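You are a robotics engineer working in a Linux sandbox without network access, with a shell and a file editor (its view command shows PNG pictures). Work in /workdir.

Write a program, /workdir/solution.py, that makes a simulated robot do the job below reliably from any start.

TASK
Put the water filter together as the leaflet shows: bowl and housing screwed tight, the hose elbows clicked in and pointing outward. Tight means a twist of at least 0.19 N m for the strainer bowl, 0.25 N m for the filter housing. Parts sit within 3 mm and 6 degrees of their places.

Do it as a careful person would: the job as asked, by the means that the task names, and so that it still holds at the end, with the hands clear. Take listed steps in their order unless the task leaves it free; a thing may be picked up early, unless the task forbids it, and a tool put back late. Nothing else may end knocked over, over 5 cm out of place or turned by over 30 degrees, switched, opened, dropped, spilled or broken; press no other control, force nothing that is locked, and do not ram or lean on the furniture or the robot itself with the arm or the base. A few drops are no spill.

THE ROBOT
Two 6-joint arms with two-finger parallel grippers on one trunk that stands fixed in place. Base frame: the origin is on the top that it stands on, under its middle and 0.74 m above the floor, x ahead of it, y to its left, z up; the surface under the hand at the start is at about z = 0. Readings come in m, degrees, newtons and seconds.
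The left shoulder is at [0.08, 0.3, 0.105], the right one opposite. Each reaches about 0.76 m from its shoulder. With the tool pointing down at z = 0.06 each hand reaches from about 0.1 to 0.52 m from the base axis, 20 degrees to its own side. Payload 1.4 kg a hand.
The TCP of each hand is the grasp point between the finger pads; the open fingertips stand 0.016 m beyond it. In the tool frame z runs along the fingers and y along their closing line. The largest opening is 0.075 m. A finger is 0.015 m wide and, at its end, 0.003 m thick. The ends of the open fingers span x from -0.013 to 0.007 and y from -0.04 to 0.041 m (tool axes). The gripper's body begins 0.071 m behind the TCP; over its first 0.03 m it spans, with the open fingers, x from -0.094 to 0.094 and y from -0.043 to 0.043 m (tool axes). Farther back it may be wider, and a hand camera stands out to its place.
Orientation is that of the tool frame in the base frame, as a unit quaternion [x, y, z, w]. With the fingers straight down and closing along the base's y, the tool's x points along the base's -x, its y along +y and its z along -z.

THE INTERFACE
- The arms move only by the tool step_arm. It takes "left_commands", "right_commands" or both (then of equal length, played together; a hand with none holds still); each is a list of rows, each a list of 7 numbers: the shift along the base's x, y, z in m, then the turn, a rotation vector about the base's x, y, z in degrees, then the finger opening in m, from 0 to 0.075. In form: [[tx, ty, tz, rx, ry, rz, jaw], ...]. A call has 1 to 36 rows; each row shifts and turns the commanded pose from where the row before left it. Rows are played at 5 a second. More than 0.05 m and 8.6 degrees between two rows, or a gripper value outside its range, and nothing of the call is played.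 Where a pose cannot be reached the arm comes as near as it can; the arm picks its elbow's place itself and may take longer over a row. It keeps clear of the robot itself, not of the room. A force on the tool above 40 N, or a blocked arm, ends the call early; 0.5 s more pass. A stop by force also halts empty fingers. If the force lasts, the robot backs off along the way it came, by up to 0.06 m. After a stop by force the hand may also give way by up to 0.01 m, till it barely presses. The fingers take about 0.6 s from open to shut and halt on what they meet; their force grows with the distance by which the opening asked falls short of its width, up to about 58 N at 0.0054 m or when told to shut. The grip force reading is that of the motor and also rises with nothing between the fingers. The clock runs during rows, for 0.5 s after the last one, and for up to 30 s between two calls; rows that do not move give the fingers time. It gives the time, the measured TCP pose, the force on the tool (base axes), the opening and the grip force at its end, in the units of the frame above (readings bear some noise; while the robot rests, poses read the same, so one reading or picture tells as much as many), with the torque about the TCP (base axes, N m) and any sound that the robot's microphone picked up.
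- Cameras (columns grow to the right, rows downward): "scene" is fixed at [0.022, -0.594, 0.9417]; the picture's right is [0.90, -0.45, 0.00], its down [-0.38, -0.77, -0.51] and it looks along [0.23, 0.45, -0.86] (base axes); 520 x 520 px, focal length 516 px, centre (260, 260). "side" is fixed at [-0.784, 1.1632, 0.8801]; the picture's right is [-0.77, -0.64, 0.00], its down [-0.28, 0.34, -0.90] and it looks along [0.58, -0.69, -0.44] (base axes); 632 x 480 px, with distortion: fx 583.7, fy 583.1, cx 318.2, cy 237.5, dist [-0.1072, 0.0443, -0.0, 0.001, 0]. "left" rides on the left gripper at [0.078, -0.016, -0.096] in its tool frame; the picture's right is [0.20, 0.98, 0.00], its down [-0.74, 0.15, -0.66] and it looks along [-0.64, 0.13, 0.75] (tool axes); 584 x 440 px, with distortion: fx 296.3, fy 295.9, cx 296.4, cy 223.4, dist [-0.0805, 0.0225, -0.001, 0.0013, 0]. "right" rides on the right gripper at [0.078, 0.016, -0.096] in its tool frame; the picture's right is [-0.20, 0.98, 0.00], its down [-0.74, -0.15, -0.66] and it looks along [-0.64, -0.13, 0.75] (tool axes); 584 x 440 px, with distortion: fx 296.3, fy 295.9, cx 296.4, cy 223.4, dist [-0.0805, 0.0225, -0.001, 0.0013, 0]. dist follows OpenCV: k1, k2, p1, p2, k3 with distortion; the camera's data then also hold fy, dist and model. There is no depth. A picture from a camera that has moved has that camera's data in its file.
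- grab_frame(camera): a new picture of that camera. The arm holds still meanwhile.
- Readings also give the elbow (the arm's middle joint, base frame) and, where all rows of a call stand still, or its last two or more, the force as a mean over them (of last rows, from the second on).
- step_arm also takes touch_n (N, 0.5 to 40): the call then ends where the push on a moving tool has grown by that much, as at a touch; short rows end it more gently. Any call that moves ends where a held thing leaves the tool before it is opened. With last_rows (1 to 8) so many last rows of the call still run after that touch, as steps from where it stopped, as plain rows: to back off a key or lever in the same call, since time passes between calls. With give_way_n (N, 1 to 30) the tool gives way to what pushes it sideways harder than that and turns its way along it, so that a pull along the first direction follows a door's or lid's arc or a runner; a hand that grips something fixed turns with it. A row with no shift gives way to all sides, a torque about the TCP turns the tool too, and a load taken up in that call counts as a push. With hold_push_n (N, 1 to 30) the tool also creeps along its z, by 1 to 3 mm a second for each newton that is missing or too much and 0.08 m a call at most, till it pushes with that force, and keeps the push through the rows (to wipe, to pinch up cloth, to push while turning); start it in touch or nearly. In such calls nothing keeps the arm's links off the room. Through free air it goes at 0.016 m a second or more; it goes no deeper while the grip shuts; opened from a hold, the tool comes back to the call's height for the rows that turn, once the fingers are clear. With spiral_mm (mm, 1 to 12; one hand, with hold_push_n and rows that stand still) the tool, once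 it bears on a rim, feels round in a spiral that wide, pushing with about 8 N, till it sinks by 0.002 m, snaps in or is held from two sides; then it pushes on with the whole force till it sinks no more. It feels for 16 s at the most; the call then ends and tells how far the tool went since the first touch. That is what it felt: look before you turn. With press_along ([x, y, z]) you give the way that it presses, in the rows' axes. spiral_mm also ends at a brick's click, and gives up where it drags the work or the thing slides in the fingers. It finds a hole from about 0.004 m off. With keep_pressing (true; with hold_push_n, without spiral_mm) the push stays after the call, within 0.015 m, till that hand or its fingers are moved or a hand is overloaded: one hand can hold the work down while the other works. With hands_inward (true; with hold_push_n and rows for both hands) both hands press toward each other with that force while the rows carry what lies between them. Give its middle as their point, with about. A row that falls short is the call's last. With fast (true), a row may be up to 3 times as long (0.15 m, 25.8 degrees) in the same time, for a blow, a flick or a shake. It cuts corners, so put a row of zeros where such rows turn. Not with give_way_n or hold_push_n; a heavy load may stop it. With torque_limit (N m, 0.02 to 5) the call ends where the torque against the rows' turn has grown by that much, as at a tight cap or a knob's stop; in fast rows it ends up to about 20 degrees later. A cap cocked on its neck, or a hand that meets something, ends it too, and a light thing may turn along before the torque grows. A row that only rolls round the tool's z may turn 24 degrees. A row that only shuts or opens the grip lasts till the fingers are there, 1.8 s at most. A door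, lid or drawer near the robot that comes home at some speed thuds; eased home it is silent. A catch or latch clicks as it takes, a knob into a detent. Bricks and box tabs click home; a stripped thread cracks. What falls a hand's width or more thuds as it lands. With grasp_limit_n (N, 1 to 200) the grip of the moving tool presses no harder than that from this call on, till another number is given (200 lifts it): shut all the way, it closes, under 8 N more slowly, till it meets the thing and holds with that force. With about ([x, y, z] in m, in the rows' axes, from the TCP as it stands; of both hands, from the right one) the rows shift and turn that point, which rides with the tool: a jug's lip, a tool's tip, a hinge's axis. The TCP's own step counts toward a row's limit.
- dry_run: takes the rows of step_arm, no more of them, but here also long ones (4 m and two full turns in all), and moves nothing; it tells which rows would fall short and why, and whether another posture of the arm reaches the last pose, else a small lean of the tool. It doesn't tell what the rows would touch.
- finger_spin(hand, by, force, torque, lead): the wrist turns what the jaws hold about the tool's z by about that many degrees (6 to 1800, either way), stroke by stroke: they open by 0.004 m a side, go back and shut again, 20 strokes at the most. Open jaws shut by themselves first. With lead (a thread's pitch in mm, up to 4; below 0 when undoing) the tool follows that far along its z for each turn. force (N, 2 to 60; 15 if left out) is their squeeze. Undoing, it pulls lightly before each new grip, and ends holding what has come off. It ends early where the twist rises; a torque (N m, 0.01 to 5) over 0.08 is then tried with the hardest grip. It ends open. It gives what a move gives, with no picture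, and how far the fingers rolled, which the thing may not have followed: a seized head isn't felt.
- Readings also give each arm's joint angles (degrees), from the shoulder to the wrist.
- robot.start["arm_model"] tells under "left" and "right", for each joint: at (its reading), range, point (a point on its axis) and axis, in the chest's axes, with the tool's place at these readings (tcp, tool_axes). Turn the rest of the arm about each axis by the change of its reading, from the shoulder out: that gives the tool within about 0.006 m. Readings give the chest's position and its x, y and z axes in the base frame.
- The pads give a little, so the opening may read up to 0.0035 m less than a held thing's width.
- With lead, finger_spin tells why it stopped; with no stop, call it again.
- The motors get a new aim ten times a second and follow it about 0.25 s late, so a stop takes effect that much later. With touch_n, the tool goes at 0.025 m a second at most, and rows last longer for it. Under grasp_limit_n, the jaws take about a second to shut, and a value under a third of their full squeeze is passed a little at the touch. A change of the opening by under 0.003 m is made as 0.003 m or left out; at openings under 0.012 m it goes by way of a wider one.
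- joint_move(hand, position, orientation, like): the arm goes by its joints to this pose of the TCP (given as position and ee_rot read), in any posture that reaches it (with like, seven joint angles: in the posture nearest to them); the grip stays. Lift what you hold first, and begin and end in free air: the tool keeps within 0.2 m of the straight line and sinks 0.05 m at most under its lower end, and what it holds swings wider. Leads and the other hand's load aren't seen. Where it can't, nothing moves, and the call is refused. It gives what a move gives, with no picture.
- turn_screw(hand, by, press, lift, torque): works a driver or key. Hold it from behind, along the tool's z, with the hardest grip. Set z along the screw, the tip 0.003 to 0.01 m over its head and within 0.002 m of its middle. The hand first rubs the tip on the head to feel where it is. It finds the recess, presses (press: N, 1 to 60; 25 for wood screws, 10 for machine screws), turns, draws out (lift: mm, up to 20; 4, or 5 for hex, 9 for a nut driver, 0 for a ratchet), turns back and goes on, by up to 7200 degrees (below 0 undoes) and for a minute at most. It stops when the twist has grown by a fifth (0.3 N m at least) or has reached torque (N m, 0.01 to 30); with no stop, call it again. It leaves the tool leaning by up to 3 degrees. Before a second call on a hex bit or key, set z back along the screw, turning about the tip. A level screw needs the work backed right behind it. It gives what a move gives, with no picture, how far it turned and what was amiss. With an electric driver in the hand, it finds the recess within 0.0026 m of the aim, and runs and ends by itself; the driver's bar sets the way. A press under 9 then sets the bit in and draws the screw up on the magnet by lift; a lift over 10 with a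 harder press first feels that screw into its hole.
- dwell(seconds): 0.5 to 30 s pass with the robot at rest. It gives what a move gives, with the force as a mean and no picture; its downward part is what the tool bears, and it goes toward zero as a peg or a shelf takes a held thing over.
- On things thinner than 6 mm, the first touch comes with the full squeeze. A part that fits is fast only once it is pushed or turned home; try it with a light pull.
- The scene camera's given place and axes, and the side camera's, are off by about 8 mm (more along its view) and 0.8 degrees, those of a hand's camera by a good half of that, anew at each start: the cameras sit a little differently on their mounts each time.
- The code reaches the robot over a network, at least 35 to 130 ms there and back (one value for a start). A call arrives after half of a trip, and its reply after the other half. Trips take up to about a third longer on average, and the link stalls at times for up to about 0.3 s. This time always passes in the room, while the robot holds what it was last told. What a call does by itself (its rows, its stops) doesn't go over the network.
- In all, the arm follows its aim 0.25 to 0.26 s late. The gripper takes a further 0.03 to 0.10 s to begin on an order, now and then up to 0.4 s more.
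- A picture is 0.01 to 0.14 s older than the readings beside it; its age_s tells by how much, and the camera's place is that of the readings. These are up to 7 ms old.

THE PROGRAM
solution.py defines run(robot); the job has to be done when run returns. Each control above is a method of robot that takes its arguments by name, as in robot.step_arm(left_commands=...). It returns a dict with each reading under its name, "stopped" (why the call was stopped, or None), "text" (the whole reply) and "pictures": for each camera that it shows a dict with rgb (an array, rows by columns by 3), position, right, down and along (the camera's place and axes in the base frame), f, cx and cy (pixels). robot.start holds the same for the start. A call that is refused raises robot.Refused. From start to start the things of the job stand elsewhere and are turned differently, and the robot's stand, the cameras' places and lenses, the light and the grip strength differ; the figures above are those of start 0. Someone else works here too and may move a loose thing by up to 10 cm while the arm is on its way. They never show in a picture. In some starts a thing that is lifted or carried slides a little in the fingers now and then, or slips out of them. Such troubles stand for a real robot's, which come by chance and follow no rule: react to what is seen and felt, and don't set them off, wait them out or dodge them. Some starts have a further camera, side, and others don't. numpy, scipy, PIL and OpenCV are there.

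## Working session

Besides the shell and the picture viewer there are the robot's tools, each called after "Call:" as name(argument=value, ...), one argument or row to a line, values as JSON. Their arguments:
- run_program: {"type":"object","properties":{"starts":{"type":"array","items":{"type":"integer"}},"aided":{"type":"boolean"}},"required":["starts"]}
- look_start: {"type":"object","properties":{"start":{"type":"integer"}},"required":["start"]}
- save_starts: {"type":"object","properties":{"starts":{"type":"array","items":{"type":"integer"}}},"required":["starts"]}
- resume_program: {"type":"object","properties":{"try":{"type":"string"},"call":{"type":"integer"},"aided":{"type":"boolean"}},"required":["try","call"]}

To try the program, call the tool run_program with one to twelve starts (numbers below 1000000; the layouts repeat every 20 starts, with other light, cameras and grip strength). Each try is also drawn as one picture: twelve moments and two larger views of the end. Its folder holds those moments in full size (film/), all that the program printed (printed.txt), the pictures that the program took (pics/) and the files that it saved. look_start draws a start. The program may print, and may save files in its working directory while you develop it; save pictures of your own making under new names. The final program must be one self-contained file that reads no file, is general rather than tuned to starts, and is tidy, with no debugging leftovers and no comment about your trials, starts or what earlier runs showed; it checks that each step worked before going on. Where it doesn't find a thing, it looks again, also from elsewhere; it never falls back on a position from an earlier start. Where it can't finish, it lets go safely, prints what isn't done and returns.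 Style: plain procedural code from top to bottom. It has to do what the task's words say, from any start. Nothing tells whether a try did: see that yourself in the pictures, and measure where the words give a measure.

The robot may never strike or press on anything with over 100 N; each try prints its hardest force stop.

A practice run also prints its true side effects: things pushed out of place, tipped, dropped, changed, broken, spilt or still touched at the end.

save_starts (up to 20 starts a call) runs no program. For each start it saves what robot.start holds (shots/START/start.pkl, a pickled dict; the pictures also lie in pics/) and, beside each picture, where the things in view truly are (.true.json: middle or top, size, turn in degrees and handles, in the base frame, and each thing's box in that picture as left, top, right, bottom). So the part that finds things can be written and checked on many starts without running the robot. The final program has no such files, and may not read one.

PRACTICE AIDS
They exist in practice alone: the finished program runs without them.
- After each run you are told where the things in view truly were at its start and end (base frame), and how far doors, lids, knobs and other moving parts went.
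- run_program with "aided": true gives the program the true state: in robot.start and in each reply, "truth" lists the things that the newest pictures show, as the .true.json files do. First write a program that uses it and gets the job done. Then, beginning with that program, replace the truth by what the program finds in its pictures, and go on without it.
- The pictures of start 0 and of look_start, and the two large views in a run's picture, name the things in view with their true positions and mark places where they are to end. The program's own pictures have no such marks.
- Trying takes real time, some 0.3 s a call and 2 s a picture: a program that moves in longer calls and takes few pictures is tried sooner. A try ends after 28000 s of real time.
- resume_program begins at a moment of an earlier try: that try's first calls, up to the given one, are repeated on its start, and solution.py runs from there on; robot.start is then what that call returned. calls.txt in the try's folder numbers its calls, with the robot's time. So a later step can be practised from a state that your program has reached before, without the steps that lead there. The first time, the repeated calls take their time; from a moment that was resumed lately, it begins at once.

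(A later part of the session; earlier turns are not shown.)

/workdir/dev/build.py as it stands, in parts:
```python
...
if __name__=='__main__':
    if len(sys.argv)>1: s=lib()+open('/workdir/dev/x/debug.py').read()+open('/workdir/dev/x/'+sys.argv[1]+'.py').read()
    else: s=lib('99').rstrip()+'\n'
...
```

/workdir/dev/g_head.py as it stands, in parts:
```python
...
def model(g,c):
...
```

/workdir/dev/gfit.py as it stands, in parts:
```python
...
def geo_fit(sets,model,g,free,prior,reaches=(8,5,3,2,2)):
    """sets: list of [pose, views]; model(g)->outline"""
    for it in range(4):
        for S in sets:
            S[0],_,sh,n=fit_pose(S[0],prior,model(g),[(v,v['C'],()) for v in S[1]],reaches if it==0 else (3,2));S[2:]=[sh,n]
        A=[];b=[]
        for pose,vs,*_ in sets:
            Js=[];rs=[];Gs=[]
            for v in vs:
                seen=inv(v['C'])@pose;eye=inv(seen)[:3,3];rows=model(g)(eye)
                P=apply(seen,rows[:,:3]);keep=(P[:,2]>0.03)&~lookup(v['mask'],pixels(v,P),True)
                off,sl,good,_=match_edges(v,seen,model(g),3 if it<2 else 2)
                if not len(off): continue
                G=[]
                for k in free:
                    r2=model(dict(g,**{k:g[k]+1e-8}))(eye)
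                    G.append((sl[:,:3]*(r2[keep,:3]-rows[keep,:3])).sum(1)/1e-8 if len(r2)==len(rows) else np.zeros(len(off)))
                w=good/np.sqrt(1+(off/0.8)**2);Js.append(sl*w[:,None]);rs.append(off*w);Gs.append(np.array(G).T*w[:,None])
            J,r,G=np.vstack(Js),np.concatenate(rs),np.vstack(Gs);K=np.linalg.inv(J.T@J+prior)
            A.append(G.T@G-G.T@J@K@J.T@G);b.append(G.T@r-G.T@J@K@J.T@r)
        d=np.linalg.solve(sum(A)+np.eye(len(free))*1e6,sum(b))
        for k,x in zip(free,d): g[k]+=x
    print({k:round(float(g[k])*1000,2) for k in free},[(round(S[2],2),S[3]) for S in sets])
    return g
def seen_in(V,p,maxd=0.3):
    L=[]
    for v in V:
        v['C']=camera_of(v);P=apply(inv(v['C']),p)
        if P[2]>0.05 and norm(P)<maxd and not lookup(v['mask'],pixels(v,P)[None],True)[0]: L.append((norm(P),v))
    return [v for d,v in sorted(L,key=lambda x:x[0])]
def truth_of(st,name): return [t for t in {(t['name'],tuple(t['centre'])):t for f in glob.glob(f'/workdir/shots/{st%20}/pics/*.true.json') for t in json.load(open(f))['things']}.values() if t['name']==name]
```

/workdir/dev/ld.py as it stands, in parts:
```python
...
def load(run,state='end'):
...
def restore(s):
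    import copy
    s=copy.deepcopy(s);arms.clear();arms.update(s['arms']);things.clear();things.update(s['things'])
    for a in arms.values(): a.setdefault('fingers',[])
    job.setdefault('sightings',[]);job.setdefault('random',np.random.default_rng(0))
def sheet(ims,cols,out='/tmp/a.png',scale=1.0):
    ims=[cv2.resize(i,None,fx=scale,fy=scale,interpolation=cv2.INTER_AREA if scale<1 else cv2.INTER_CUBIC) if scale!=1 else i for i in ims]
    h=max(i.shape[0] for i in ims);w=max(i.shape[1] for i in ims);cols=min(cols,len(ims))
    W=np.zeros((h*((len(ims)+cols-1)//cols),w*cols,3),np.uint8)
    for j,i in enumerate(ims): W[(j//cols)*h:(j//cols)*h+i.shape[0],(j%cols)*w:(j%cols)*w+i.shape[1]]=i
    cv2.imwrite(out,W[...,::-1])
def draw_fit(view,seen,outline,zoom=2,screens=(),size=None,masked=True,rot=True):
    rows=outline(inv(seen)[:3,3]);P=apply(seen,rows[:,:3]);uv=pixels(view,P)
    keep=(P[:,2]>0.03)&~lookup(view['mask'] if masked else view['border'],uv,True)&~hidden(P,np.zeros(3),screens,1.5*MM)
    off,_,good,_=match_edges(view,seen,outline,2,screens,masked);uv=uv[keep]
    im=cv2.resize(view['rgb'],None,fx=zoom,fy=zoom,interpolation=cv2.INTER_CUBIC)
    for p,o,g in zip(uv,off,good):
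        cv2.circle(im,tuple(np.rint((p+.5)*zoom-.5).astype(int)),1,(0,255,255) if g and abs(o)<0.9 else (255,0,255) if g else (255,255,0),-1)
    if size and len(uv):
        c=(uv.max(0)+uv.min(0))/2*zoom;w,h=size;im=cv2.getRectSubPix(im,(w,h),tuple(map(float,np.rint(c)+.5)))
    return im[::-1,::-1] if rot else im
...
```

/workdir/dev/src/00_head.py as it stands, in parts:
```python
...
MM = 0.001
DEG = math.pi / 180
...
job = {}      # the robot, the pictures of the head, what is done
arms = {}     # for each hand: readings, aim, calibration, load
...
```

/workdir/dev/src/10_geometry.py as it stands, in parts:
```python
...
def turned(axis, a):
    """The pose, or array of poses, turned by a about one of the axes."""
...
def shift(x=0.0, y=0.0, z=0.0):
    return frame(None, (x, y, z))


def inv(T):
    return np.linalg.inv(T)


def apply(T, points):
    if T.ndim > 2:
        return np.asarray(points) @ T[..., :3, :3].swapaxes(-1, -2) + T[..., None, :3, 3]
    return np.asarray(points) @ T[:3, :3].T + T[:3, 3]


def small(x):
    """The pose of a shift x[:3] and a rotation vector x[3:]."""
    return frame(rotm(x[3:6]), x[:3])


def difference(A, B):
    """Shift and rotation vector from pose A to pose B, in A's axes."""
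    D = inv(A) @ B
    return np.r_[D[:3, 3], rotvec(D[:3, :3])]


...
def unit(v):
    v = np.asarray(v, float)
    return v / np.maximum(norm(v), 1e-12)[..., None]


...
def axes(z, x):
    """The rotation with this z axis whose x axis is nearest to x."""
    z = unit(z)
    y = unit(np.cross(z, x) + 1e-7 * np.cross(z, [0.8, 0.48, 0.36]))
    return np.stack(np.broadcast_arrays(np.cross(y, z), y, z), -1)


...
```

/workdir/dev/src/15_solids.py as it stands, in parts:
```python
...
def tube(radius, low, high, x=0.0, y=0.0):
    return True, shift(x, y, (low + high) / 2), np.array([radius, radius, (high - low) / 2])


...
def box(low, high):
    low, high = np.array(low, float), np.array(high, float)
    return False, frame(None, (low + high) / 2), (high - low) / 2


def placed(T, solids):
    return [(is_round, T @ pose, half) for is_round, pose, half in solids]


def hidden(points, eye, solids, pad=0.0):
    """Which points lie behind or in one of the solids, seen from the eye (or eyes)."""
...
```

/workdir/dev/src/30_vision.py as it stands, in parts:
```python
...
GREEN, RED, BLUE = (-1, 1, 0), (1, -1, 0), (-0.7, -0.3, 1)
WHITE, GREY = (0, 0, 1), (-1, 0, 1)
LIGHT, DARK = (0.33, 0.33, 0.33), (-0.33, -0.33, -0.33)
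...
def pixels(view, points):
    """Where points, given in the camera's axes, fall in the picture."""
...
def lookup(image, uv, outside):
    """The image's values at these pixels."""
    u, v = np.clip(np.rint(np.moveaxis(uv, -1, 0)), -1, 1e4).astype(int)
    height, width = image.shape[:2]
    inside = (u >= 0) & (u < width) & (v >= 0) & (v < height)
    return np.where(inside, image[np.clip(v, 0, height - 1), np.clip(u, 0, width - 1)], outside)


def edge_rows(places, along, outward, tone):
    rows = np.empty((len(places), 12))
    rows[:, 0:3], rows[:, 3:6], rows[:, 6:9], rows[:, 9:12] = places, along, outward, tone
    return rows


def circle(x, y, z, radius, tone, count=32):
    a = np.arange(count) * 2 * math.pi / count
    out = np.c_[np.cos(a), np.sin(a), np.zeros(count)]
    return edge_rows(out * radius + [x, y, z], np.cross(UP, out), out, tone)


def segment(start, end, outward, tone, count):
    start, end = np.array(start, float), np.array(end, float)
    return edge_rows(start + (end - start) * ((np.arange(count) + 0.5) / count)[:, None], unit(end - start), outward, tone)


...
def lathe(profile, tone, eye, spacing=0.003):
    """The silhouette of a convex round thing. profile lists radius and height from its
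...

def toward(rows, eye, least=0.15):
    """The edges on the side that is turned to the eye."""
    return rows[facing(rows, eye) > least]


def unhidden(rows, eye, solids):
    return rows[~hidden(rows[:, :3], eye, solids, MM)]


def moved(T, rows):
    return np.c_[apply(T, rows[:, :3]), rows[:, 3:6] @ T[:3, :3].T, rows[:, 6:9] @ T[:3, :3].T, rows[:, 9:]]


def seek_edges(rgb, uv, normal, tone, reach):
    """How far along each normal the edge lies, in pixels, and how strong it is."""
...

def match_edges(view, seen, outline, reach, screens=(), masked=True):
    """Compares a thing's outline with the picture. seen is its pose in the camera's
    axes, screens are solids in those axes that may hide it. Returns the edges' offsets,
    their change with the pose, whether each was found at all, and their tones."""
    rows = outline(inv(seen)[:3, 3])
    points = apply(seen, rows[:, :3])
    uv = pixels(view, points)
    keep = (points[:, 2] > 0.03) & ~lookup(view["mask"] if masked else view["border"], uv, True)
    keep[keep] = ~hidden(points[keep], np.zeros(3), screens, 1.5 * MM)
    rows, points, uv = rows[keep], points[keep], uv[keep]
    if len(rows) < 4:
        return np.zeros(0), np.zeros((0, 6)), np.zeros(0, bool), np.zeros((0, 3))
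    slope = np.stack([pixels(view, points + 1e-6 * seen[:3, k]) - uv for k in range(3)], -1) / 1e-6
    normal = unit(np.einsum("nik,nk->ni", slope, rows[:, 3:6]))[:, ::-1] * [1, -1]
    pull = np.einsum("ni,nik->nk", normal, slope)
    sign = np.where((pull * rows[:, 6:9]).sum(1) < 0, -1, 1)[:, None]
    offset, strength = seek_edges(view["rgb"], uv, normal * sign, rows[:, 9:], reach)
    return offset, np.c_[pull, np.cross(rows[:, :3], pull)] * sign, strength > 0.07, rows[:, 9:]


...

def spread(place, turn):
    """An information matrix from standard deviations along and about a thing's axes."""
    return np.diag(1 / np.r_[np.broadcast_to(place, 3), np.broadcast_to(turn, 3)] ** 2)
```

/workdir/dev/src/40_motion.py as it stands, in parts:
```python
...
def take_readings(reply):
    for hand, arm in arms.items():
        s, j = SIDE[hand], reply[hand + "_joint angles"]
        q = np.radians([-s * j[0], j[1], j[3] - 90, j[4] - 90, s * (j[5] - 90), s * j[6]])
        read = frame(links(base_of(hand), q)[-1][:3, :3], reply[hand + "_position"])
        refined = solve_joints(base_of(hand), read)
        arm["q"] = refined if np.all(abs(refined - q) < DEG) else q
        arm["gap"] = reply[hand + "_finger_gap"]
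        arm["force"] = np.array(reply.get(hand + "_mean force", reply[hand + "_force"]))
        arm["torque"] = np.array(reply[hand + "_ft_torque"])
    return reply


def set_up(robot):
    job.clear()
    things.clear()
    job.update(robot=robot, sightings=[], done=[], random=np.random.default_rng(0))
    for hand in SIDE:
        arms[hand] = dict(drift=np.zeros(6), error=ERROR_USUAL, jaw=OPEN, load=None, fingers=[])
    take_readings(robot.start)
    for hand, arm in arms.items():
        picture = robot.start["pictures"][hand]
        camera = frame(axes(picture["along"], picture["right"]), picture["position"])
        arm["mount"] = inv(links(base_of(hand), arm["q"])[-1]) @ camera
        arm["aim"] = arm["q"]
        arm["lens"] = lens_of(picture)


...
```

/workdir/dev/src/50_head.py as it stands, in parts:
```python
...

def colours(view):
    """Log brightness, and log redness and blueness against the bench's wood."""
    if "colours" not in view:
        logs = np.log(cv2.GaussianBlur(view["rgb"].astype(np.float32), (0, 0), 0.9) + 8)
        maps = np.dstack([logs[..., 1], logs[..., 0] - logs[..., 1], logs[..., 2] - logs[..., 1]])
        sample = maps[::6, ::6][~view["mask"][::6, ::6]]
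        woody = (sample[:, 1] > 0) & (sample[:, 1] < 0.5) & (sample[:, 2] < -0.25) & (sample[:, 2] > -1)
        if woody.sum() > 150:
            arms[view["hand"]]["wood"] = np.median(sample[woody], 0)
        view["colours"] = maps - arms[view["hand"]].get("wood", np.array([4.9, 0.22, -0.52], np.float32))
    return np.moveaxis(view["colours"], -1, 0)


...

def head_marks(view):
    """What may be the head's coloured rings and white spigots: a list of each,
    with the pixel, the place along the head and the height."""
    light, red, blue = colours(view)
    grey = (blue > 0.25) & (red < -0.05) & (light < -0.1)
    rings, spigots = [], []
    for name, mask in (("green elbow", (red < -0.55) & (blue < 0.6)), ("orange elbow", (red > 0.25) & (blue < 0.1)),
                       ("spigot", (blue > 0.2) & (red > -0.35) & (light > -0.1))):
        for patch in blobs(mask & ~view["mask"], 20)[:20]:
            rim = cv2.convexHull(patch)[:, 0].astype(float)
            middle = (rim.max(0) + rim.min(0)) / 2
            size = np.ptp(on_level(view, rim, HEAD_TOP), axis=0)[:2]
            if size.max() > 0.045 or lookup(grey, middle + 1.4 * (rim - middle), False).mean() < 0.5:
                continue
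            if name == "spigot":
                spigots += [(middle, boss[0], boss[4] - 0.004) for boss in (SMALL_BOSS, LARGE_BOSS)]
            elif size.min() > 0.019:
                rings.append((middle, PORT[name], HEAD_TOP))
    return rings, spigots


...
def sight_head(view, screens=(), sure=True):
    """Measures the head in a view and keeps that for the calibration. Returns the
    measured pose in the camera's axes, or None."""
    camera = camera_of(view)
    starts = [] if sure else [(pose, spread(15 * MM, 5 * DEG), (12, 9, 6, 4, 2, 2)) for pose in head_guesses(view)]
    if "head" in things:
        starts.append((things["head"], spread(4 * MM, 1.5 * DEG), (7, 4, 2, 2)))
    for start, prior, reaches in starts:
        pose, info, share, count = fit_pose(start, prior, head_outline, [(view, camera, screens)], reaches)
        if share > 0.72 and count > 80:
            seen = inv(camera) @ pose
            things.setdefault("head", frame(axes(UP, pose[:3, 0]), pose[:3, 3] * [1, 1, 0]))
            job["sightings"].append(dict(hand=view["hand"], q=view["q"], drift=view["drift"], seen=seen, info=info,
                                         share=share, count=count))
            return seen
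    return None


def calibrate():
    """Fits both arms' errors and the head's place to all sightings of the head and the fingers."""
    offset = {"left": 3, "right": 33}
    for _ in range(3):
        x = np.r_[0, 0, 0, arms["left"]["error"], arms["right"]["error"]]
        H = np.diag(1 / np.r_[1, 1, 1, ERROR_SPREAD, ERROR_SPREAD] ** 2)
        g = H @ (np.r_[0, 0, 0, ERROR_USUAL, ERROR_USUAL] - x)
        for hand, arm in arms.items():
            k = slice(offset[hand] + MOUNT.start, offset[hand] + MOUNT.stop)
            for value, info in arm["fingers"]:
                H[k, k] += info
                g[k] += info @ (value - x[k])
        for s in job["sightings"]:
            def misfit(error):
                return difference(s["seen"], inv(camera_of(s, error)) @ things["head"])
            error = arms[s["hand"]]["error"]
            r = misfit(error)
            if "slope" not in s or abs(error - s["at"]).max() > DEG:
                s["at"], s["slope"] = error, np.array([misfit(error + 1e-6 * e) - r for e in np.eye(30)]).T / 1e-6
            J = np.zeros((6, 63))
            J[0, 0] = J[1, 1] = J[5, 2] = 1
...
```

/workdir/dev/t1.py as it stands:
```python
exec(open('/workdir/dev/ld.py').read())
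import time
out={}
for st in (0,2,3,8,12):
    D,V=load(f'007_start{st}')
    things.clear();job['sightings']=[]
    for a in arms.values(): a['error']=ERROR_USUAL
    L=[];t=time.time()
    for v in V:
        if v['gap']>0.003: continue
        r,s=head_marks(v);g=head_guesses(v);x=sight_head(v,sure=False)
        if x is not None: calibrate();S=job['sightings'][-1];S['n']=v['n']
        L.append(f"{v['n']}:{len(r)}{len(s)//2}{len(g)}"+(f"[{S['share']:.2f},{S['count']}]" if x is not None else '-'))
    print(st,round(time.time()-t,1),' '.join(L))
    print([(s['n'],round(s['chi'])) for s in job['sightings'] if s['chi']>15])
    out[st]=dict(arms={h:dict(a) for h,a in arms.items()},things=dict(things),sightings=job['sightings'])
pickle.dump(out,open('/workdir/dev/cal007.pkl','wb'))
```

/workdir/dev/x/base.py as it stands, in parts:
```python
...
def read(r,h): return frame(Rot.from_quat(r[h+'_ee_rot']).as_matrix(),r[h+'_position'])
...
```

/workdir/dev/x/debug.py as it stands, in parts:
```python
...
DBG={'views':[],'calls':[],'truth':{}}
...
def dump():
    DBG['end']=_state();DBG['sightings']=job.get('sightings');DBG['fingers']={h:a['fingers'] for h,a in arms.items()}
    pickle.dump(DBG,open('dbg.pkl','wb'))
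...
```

```bash
cd /workdir/dev; python3 - <<'E'
s=open('src/50_head.py').read()
a=s.index('        for hand, arm in arms.items():\n            k = slice');b=s.index('        for s in job["sightings"]')
s=s[:a]+s[b:];s=s.replace(" to all sightings of the head and the fingers."," to all sightings of the head.")
a=s.index('def colours(view)');b=s.index('def head_marks')
col=s[a:b];s=s[:a]+s[b:]
open('src/50_head.py','w').write(s)
s=open('src/40_motion.py').read().replace(", fingers=[]","");open('src/40_motion.py','w').write(s)
s=open('x/debug.py').read().replace(";DBG['fingers']={h:a['fingers'] for h,a in arms.items()}","");open('x/debug.py','w').write(s)
s=open('src/30_vision.py').read()
s=s.replace('def edge_rows',col+'def edge_rows')
s=s.replace('def toward(','''def box_outline(solid, tone, eye, spacing):
    """The silhouette of a box."""
    _, pose, half = solid
    eye, rows, axis = apply(inv(pose), eye), [], np.eye(3)
    for k in range(3):
        for a in (axis[k - 1], -axis[k - 1]):
            for b in (axis[k - 2], -axis[k - 2]):
                middle, along = (a + b) * half, axis[k] * half * 0.94
                if ((eye - middle) @ a) * ((eye - middle) @ b) < 0 and half[k] > spacing:
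                    rows.append(segment(middle - along, middle + along, unit(a + b), tone, int(2 * half[k] / spacing)))
    return moved(pose, np.vstack(rows + [np.zeros((0, 12))]))


def toward(''')
s=s.replace("WHITE, GREY = (0, 0, 1), (-1, 0, 1)","WHITE, GREY, WOODY = (0, 0, 1), (-1, 0, 1), (1, 0, -1)")
a=s.index('def match_edges');b=s.index('def spread')
s=s[:a]+'''def project_edges(view, seen, rows):
    """The pixels of edges, their outward normals there, and how far they move along
    these as the thing shifts along its axes."""
    points = apply(seen, rows[:, :3])
    uv = pixels(view, points)
    slope = np.stack([pixels(view, points + 1e-6 * seen[:3, k]) - uv for k in range(3)], -1) / 1e-6
    normal = unit(np.einsum("nik,nk->ni", slope, rows[:, 3:6]))[:, ::-1] * [1, -1]
    pull = np.einsum("ni,nik->nk", normal, slope)
    sign = np.where((pull * rows[:, 6:9]).sum(1) < 0, -1, 1)[:, None]
    return uv, normal * sign, pull * sign


def match_edges(view, seen, outline, reach, screens=()):
    """Compares a thing's outline with the picture. seen is its pose in the camera's
    axes, screens are solids in those axes that may hide it. Returns the edges' offsets,
    their change with the pose, their normals, whether each was found, and their tones."""
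    rows = outline(inv(seen)[:3, 3])
    points = apply(seen, rows[:, :3])
    keep = (points[:, 2] > 0.03) & ~lookup(view["mask"], pixels(view, points), True)
    keep[keep] = ~hidden(points[keep], np.zeros(3), screens, MM)
    rows = rows[keep]
    uv, normal, pull = project_edges(view, seen, rows)
    offset, strength = seek_edges(view["rgb"], uv, normal, rows[:, 9:], reach) if len(rows) else (np.zeros(0),) * 2
    return offset, np.c_[pull, np.cross(rows[:, :3], pull)], normal, strength > 0.07, rows[:, 9:]


def fit_pose(pose, prior, outline, sights, reaches=(8, 5, 3, 2), tolerance=0.9):
    """Moves a thing from pose until its outline lies on the edges in all sights (view,
    camera pose, screens, how many pixels that camera may be off). prior is the information
    matrix that ties it to where it began. Blur may widen or narrow all edges of one tone.
    Returns the pose, the edges' information, the share of edges that fit, and their number."""
    start, edge_noise, blur = pose, 0.8, 0.3
    backs = [inv(sight[1]) for sight in sights]
    screens = [in_the_way(placed(back, sight[2]), apply(back @ pose, outline(inv(back @ pose)[:3, 3])[:, :3]))
               for back, sight in zip(backs, sights)]
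    slid = np.zeros((len(sights), 2))
    for reach in reaches:
        found = [match_edges(dict(view, cx=view["cx"] + du, cy=view["cy"] + dv), back @ pose, outline, reach, solids)
                 for (view, *_), (du, dv), back, solids in zip(sights, slid, backs, screens)]
        offset, slope, normal, good, tones = (np.concatenate(x) for x in zip(*found))
        which = np.repeat(np.eye(len(sights)), [len(x[0]) for x in found], 0)
        kinds = tones @ [1, 3.1, 9.7]
        slope = np.c_[slope, which * normal[:, :1], which * normal[:, 1:], kinds[:, None] == np.unique(kinds)]
        slack = np.r_[np.ones(6), [sight[3] + 1e-3 for sight in sights] * 2, [blur] * len(np.unique(kinds))]
        ties, drawn = np.diag(1 / slack ** 2), np.zeros(len(slack))
        ties[:6, :6], drawn[:6 + slid.size] = prior, np.r_[difference(start, pose), slid.T.ravel()]
        step = 0 * drawn
        for scale in (1.0, 0.5, 0.3, 0.2, 0.2):
            width = scale * reach * tolerance + 0.1
            weight = good / (1 + ((offset - slope @ step) / width) ** 2) ** 2 / edge_noise ** 2
            info = slope.T @ (slope * weight[:, None]) + ties
            step = np.linalg.solve(info, slope.T @ (weight * offset) - ties @ drawn)
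        pose, slid = pose @ small(step), slid + step[6:6 + slid.size].reshape(2, -1).T
    fits = int((good & (abs(offset - slope @ step) < tolerance)).sum())
    return pose, np.linalg.inv(np.linalg.inv(info)[:6, :6]) - prior, fits / max(len(offset), 1), fits


def in_the_way(solids, points):
    """Those of the solids, in a camera's axes, that hide or nearly hide some of the points."""
    return [solid for solid in solids if hidden(points[::3], np.zeros(3), [solid], 0.015).any()]


'''+s[b:]
open('src/30_vision.py','w').write(s)
s=open('src/50_head.py').read().replace("[(view, camera, screens)]","[(view, camera, screens, 0)]");open('src/50_head.py','w').write(s)
s=open('ld.py').read().replace("off,_,good,_=match_edges(view,seen,outline,2,screens,masked)","off,_,_,good,_=match_edges(view,seen,outline,2,screens)").replace("screens,1.5*MM","screens,MM");open('ld.py','w').write(s)
s=open('gfit.py').read().replace("(v,v['C'],())","(v,v['C'],(),0.5)").replace("off,sl,good,_=","off,sl,_,good,_=");open('gfit.py','w').write(s)
E
python3 t1.py | grep -v :
cat > t7.py <<'E'
exec(open('/workdir/dev/gfit.py').read())
m=lambda **k:{a:b/1000 for a,b in k.items()}
ims=[]
def show(sets,model,g,n=3,z=2,size=(360,360)):
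    for S in sets:
        for v in S[1][:n]: ims.append(draw_fit(v,inv(v['C'])@S[0],model(g),zoom=z,size=size))
C=pickle.load(open('cal007.pkl','rb'));SB=[];SK=[];SL=[];SR=[]
for st in (0,2,3,8,12):
    D,V=load(f'007_start{st}');restore(C[st]);V=[v for v in V if v['gap']<0.003]
    for name,L,d in(('strainer bowl',SB,0.33),('elbow block',SK,0.3),('filter leaflet',SL,0.6),('seal rest',SR,0.3)):
        t=truth_of(st,name)[0];p=np.array(t['centre']);T=shift(p[0],p[1],0)@turned(Z,t['yaw']*DEG)
        if L is SB: T=T@shift(0,0,.024)@turned(Y,90*DEG)@shift(0,0,-.029)
        if L is SL: p=apply(T,[0,-0.06,0.05])
        vs=seen_in(V,p,d)[:6]
        if len(vs)>1: L.append([T,vs])
def bowl(g): return lambda eye: lathe([(g['r'],g['z0']),(g['r'],g['z1']-g['c']),(g['r']-g['c'],g['z1'])],GREY,eye)
g=geo_fit(SB,bowl,m(r=21,z0=0,z1=56,c=2),['r','z0','z1','c'],spread([.5*MM,4*MM,4*MM],[3*DEG,.3*DEG,.3*DEG]),(12,8,5,3,2));show(SB,bowl,g,2,3)
def block(g): return lambda eye: np.vstack([box_outline(box((-g['a'],-g['b'],0),(g['a'],g['b'],g['h'])),WOODY,eye,0.005)]+[circle(s*g['d'],0,g['h'],g['r'],DARK,16) for s in(-1,1)])
g=geo_fit(SK,block,m(a=70,b=30,h=26,d=36,r=6.7),['a','b','h','d','r'],spread([5*MM,5*MM,.3*MM],[.3*DEG,.3*DEG,2*DEG]),(12,8,5,3,2));show(SK,block,g,1,2)
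D,V=load('008_start0');SR.append([shift(.267,-.286,0)@turned(Z,-115*DEG),seen_in(V[38:42],[.267,-.286,.01])])
def rest(g):
    def f(eye):
        rib=box((-g['w'],-g['b'],0),(g['w'],g['b'],.018))
        return np.vstack([unhidden(box_outline(box((-g['a'],-g['b'],0),(g['a'],g['b'],g['h'])),WOODY,eye,0.003),eye,[rib,tube(.029,.018,.022)])]+[segment((s*g['w'],-.014,.018),(s*g['w'],.014,.018),(s,0,0),LIGHT,12) for s in(-1,1)])
    return f
g=geo_fit(SR,rest,m(a=40,b=35,h=6,w=7),['a','b','h','w'],spread([5*MM,5*MM,.3*MM],[.3*DEG,.3*DEG,2*DEG]),(12,8,5,3,2));show(SR,rest,g,2,2)
sheet(ims,6,scale=0.85);ims=[]
def leaf(g):
    def f(eye):
        a,b=np.array([0,g['y0'],0.001]),np.array([0,g['y1'],0.265]);w=np.array([g['w'],0,0])
        return np.vstack([segment(a-w,a+w,(0,-1,-1),GREY,50)]+[segment(a+s*w,(a+b)/2+s*w,(s,0,0),WHITE,20) for s in(-1,1)])
    return f
g=geo_fit(SL,leaf,m(y0=-96,y1=20,w=210),['y1','w'],spread([8*MM,8*MM,.3*MM],[.3*DEG,.3*DEG,2*DEG]),(16,12,8,5,3,2));show(SL,leaf,g,1,1,None);sheet(ims,3,'/tmp/b.png',0.9)
E
python3 t7.py
```

```text
[]
[]
[(24, 28)]
[]
[(51, 15)]
{'r': 21.32, 'z0': -0.07, 'z1': 56.46, 'c': 0.92} [(0.86, 131), (0.49, 161), (0.15, 57), (0.56, 199)]Traceback (most recent call last):
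  File "/workdir/dev/t7.py", line 19, in <module>
    g=geo_fit(SK,block,m(a=70,b=30,h=26,d=36,r=6.7),['a','b','h','d','r'],spread([5*MM,5*MM,.3*MM],[.3*DEG,.3*DEG,2*DEG]),(12,8,5,3,2));show(SK,block,g,1,2)
  File "<string>", line 22, in geo_fit
    r = gufunc(a, b, signature=signature)
ValueError: solve: Input operand 1 does not have enough dimensions (has 0, gufunc core with signature (m,m),(m,n)->(m,n) requires 2)
```

View /tmp/a.png

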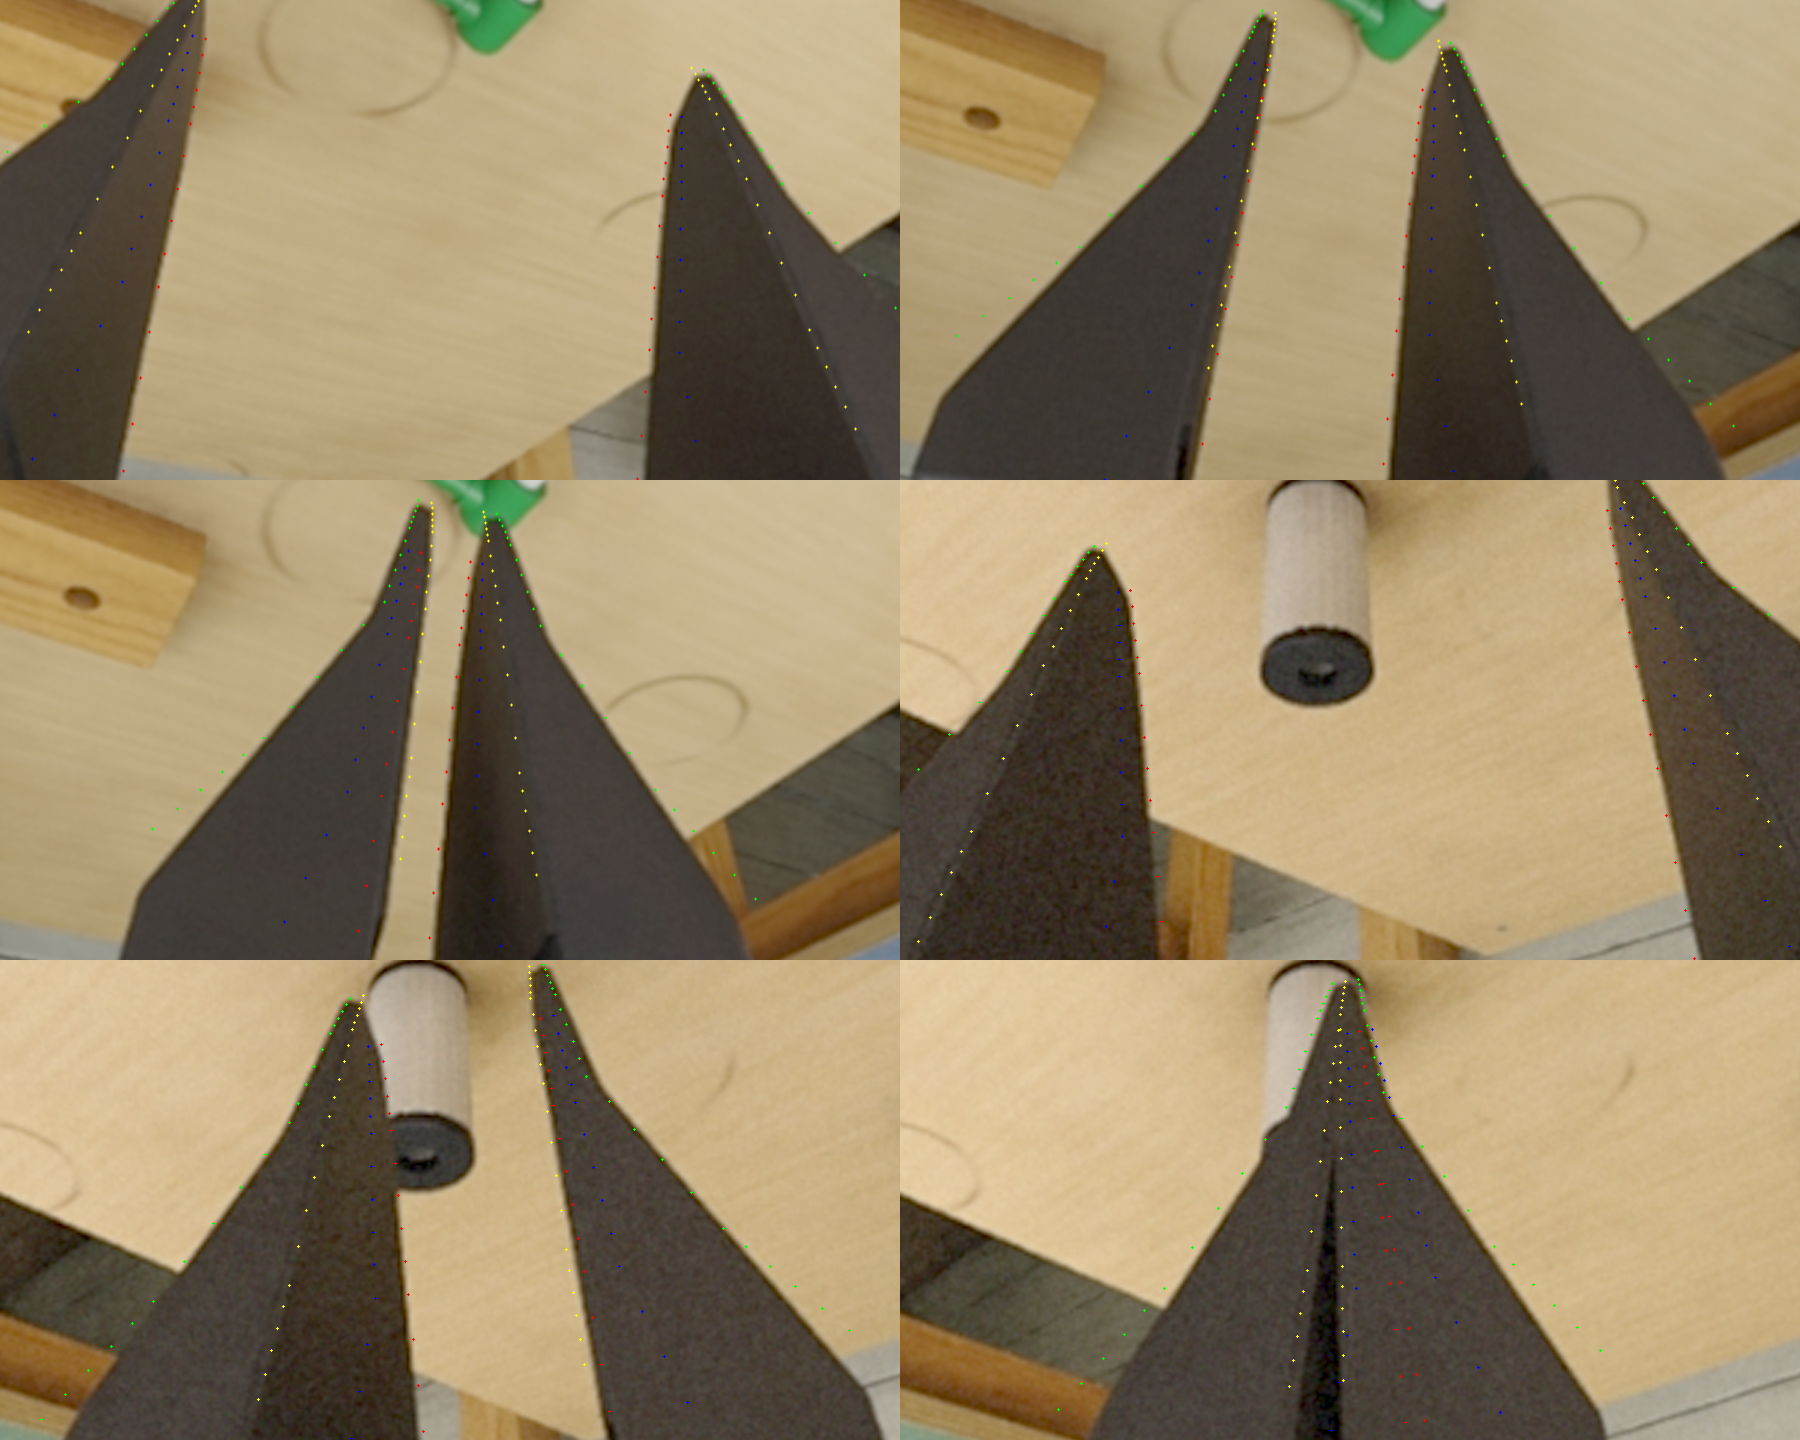

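View /tmp/b.png

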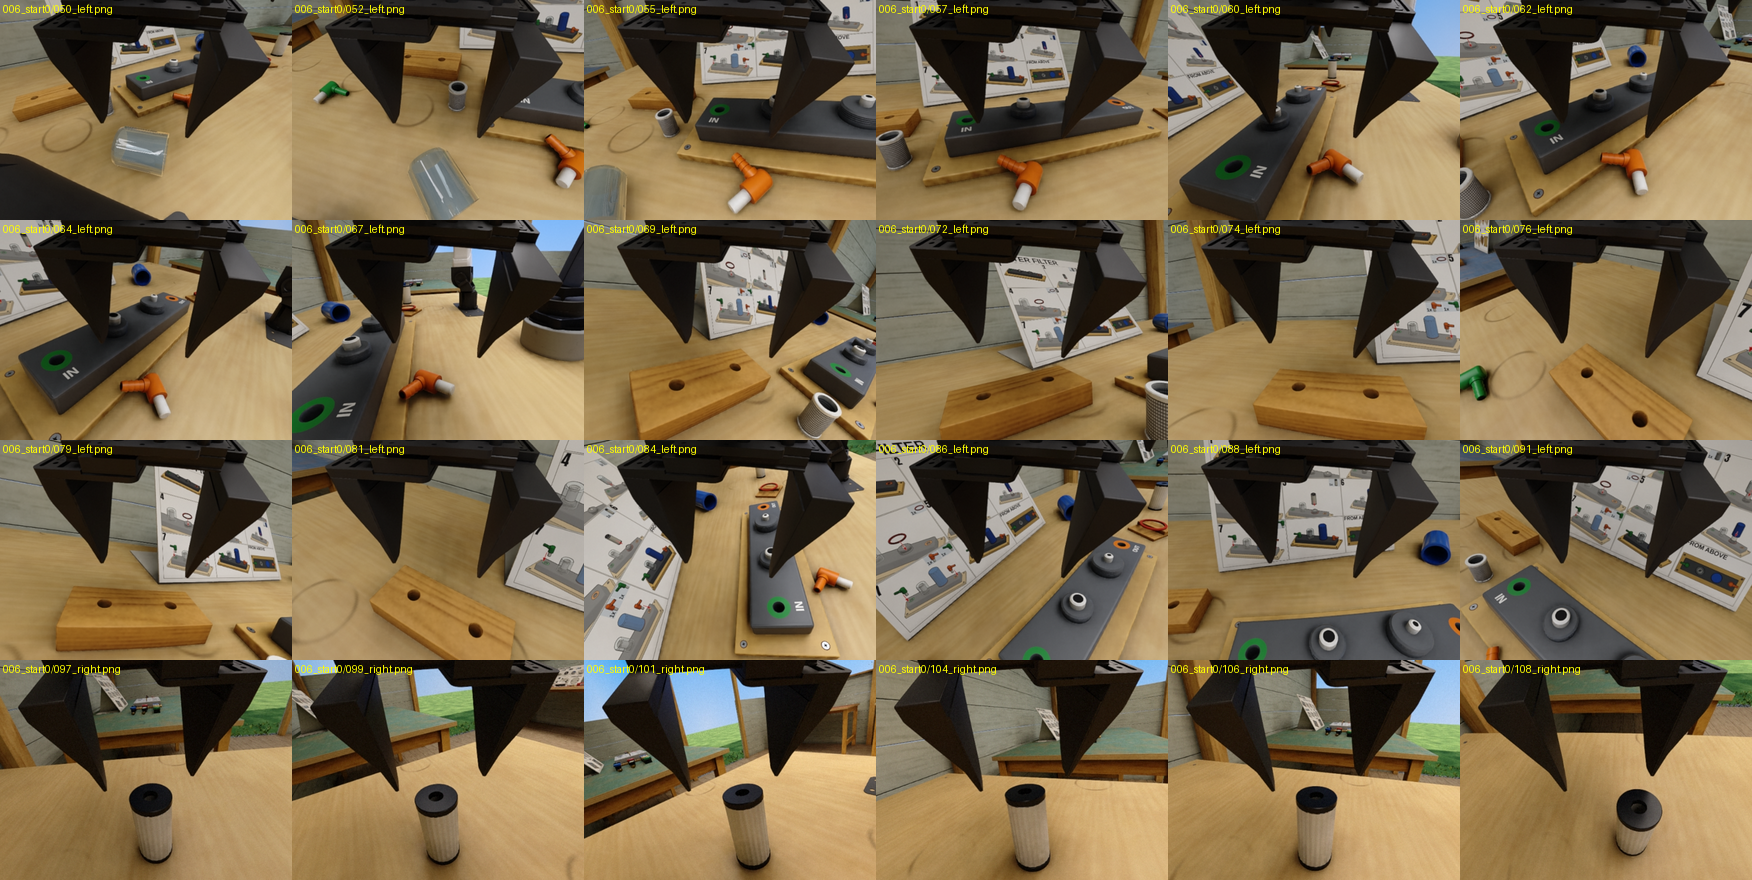

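```bash
cd /workdir/dev; rm /tmp/a.png /tmp/b.png; sed -i "s/('elbow block',SK,0.3)/('elbow block',SK,0.45)/; s/('seal rest',SR,0.3)/('seal rest',SR,0.36)/" t7.py; python3 t7.py && python3 -c "
import cv2,numpy as np
a,b=cv2.imread('/tmp/a.png'),cv2.imread('/tmp/b.png');a=cv2.resize(a,None,fx=.8,fy=.8,interpolation=cv2.INTER_AREA);b=cv2.resize(b,(a.shape[1],b.shape[0]*a.shape[1]//b.shape[1]),interpolation=cv2.INTER_AREA);cv2.imwrite('/tmp/a.png',np.vstack([a,b]))"
```

```text
{'r': 21.32, 'z0': -0.07, 'z1': 56.46, 'c': 0.92} [(0.86, 131), (0.49, 161), (0.15, 57), (0.56, 199)]
{'a': 69.78, 'b': 29.64, 'h': 25.74, 'd': 35.05, 'r': 6.54} [(0.97, 617), (0.93, 596), (0.97, 480), (0.92, 629), (0.97, 649)]
{'a': 39.98, 'b': 34.8, 'h': 7.62, 'w': 6.65} [(0.85, 462), (0.88, 164), (0.87, 316), (0.88, 358), (0.81, 331), (0.82, 314)]
{'y1': 35.55, 'w': 210.23} [(0.92, 300), (0.92, 305), (0.91, 234), (0.82, 206), (0.9, 249)]
```

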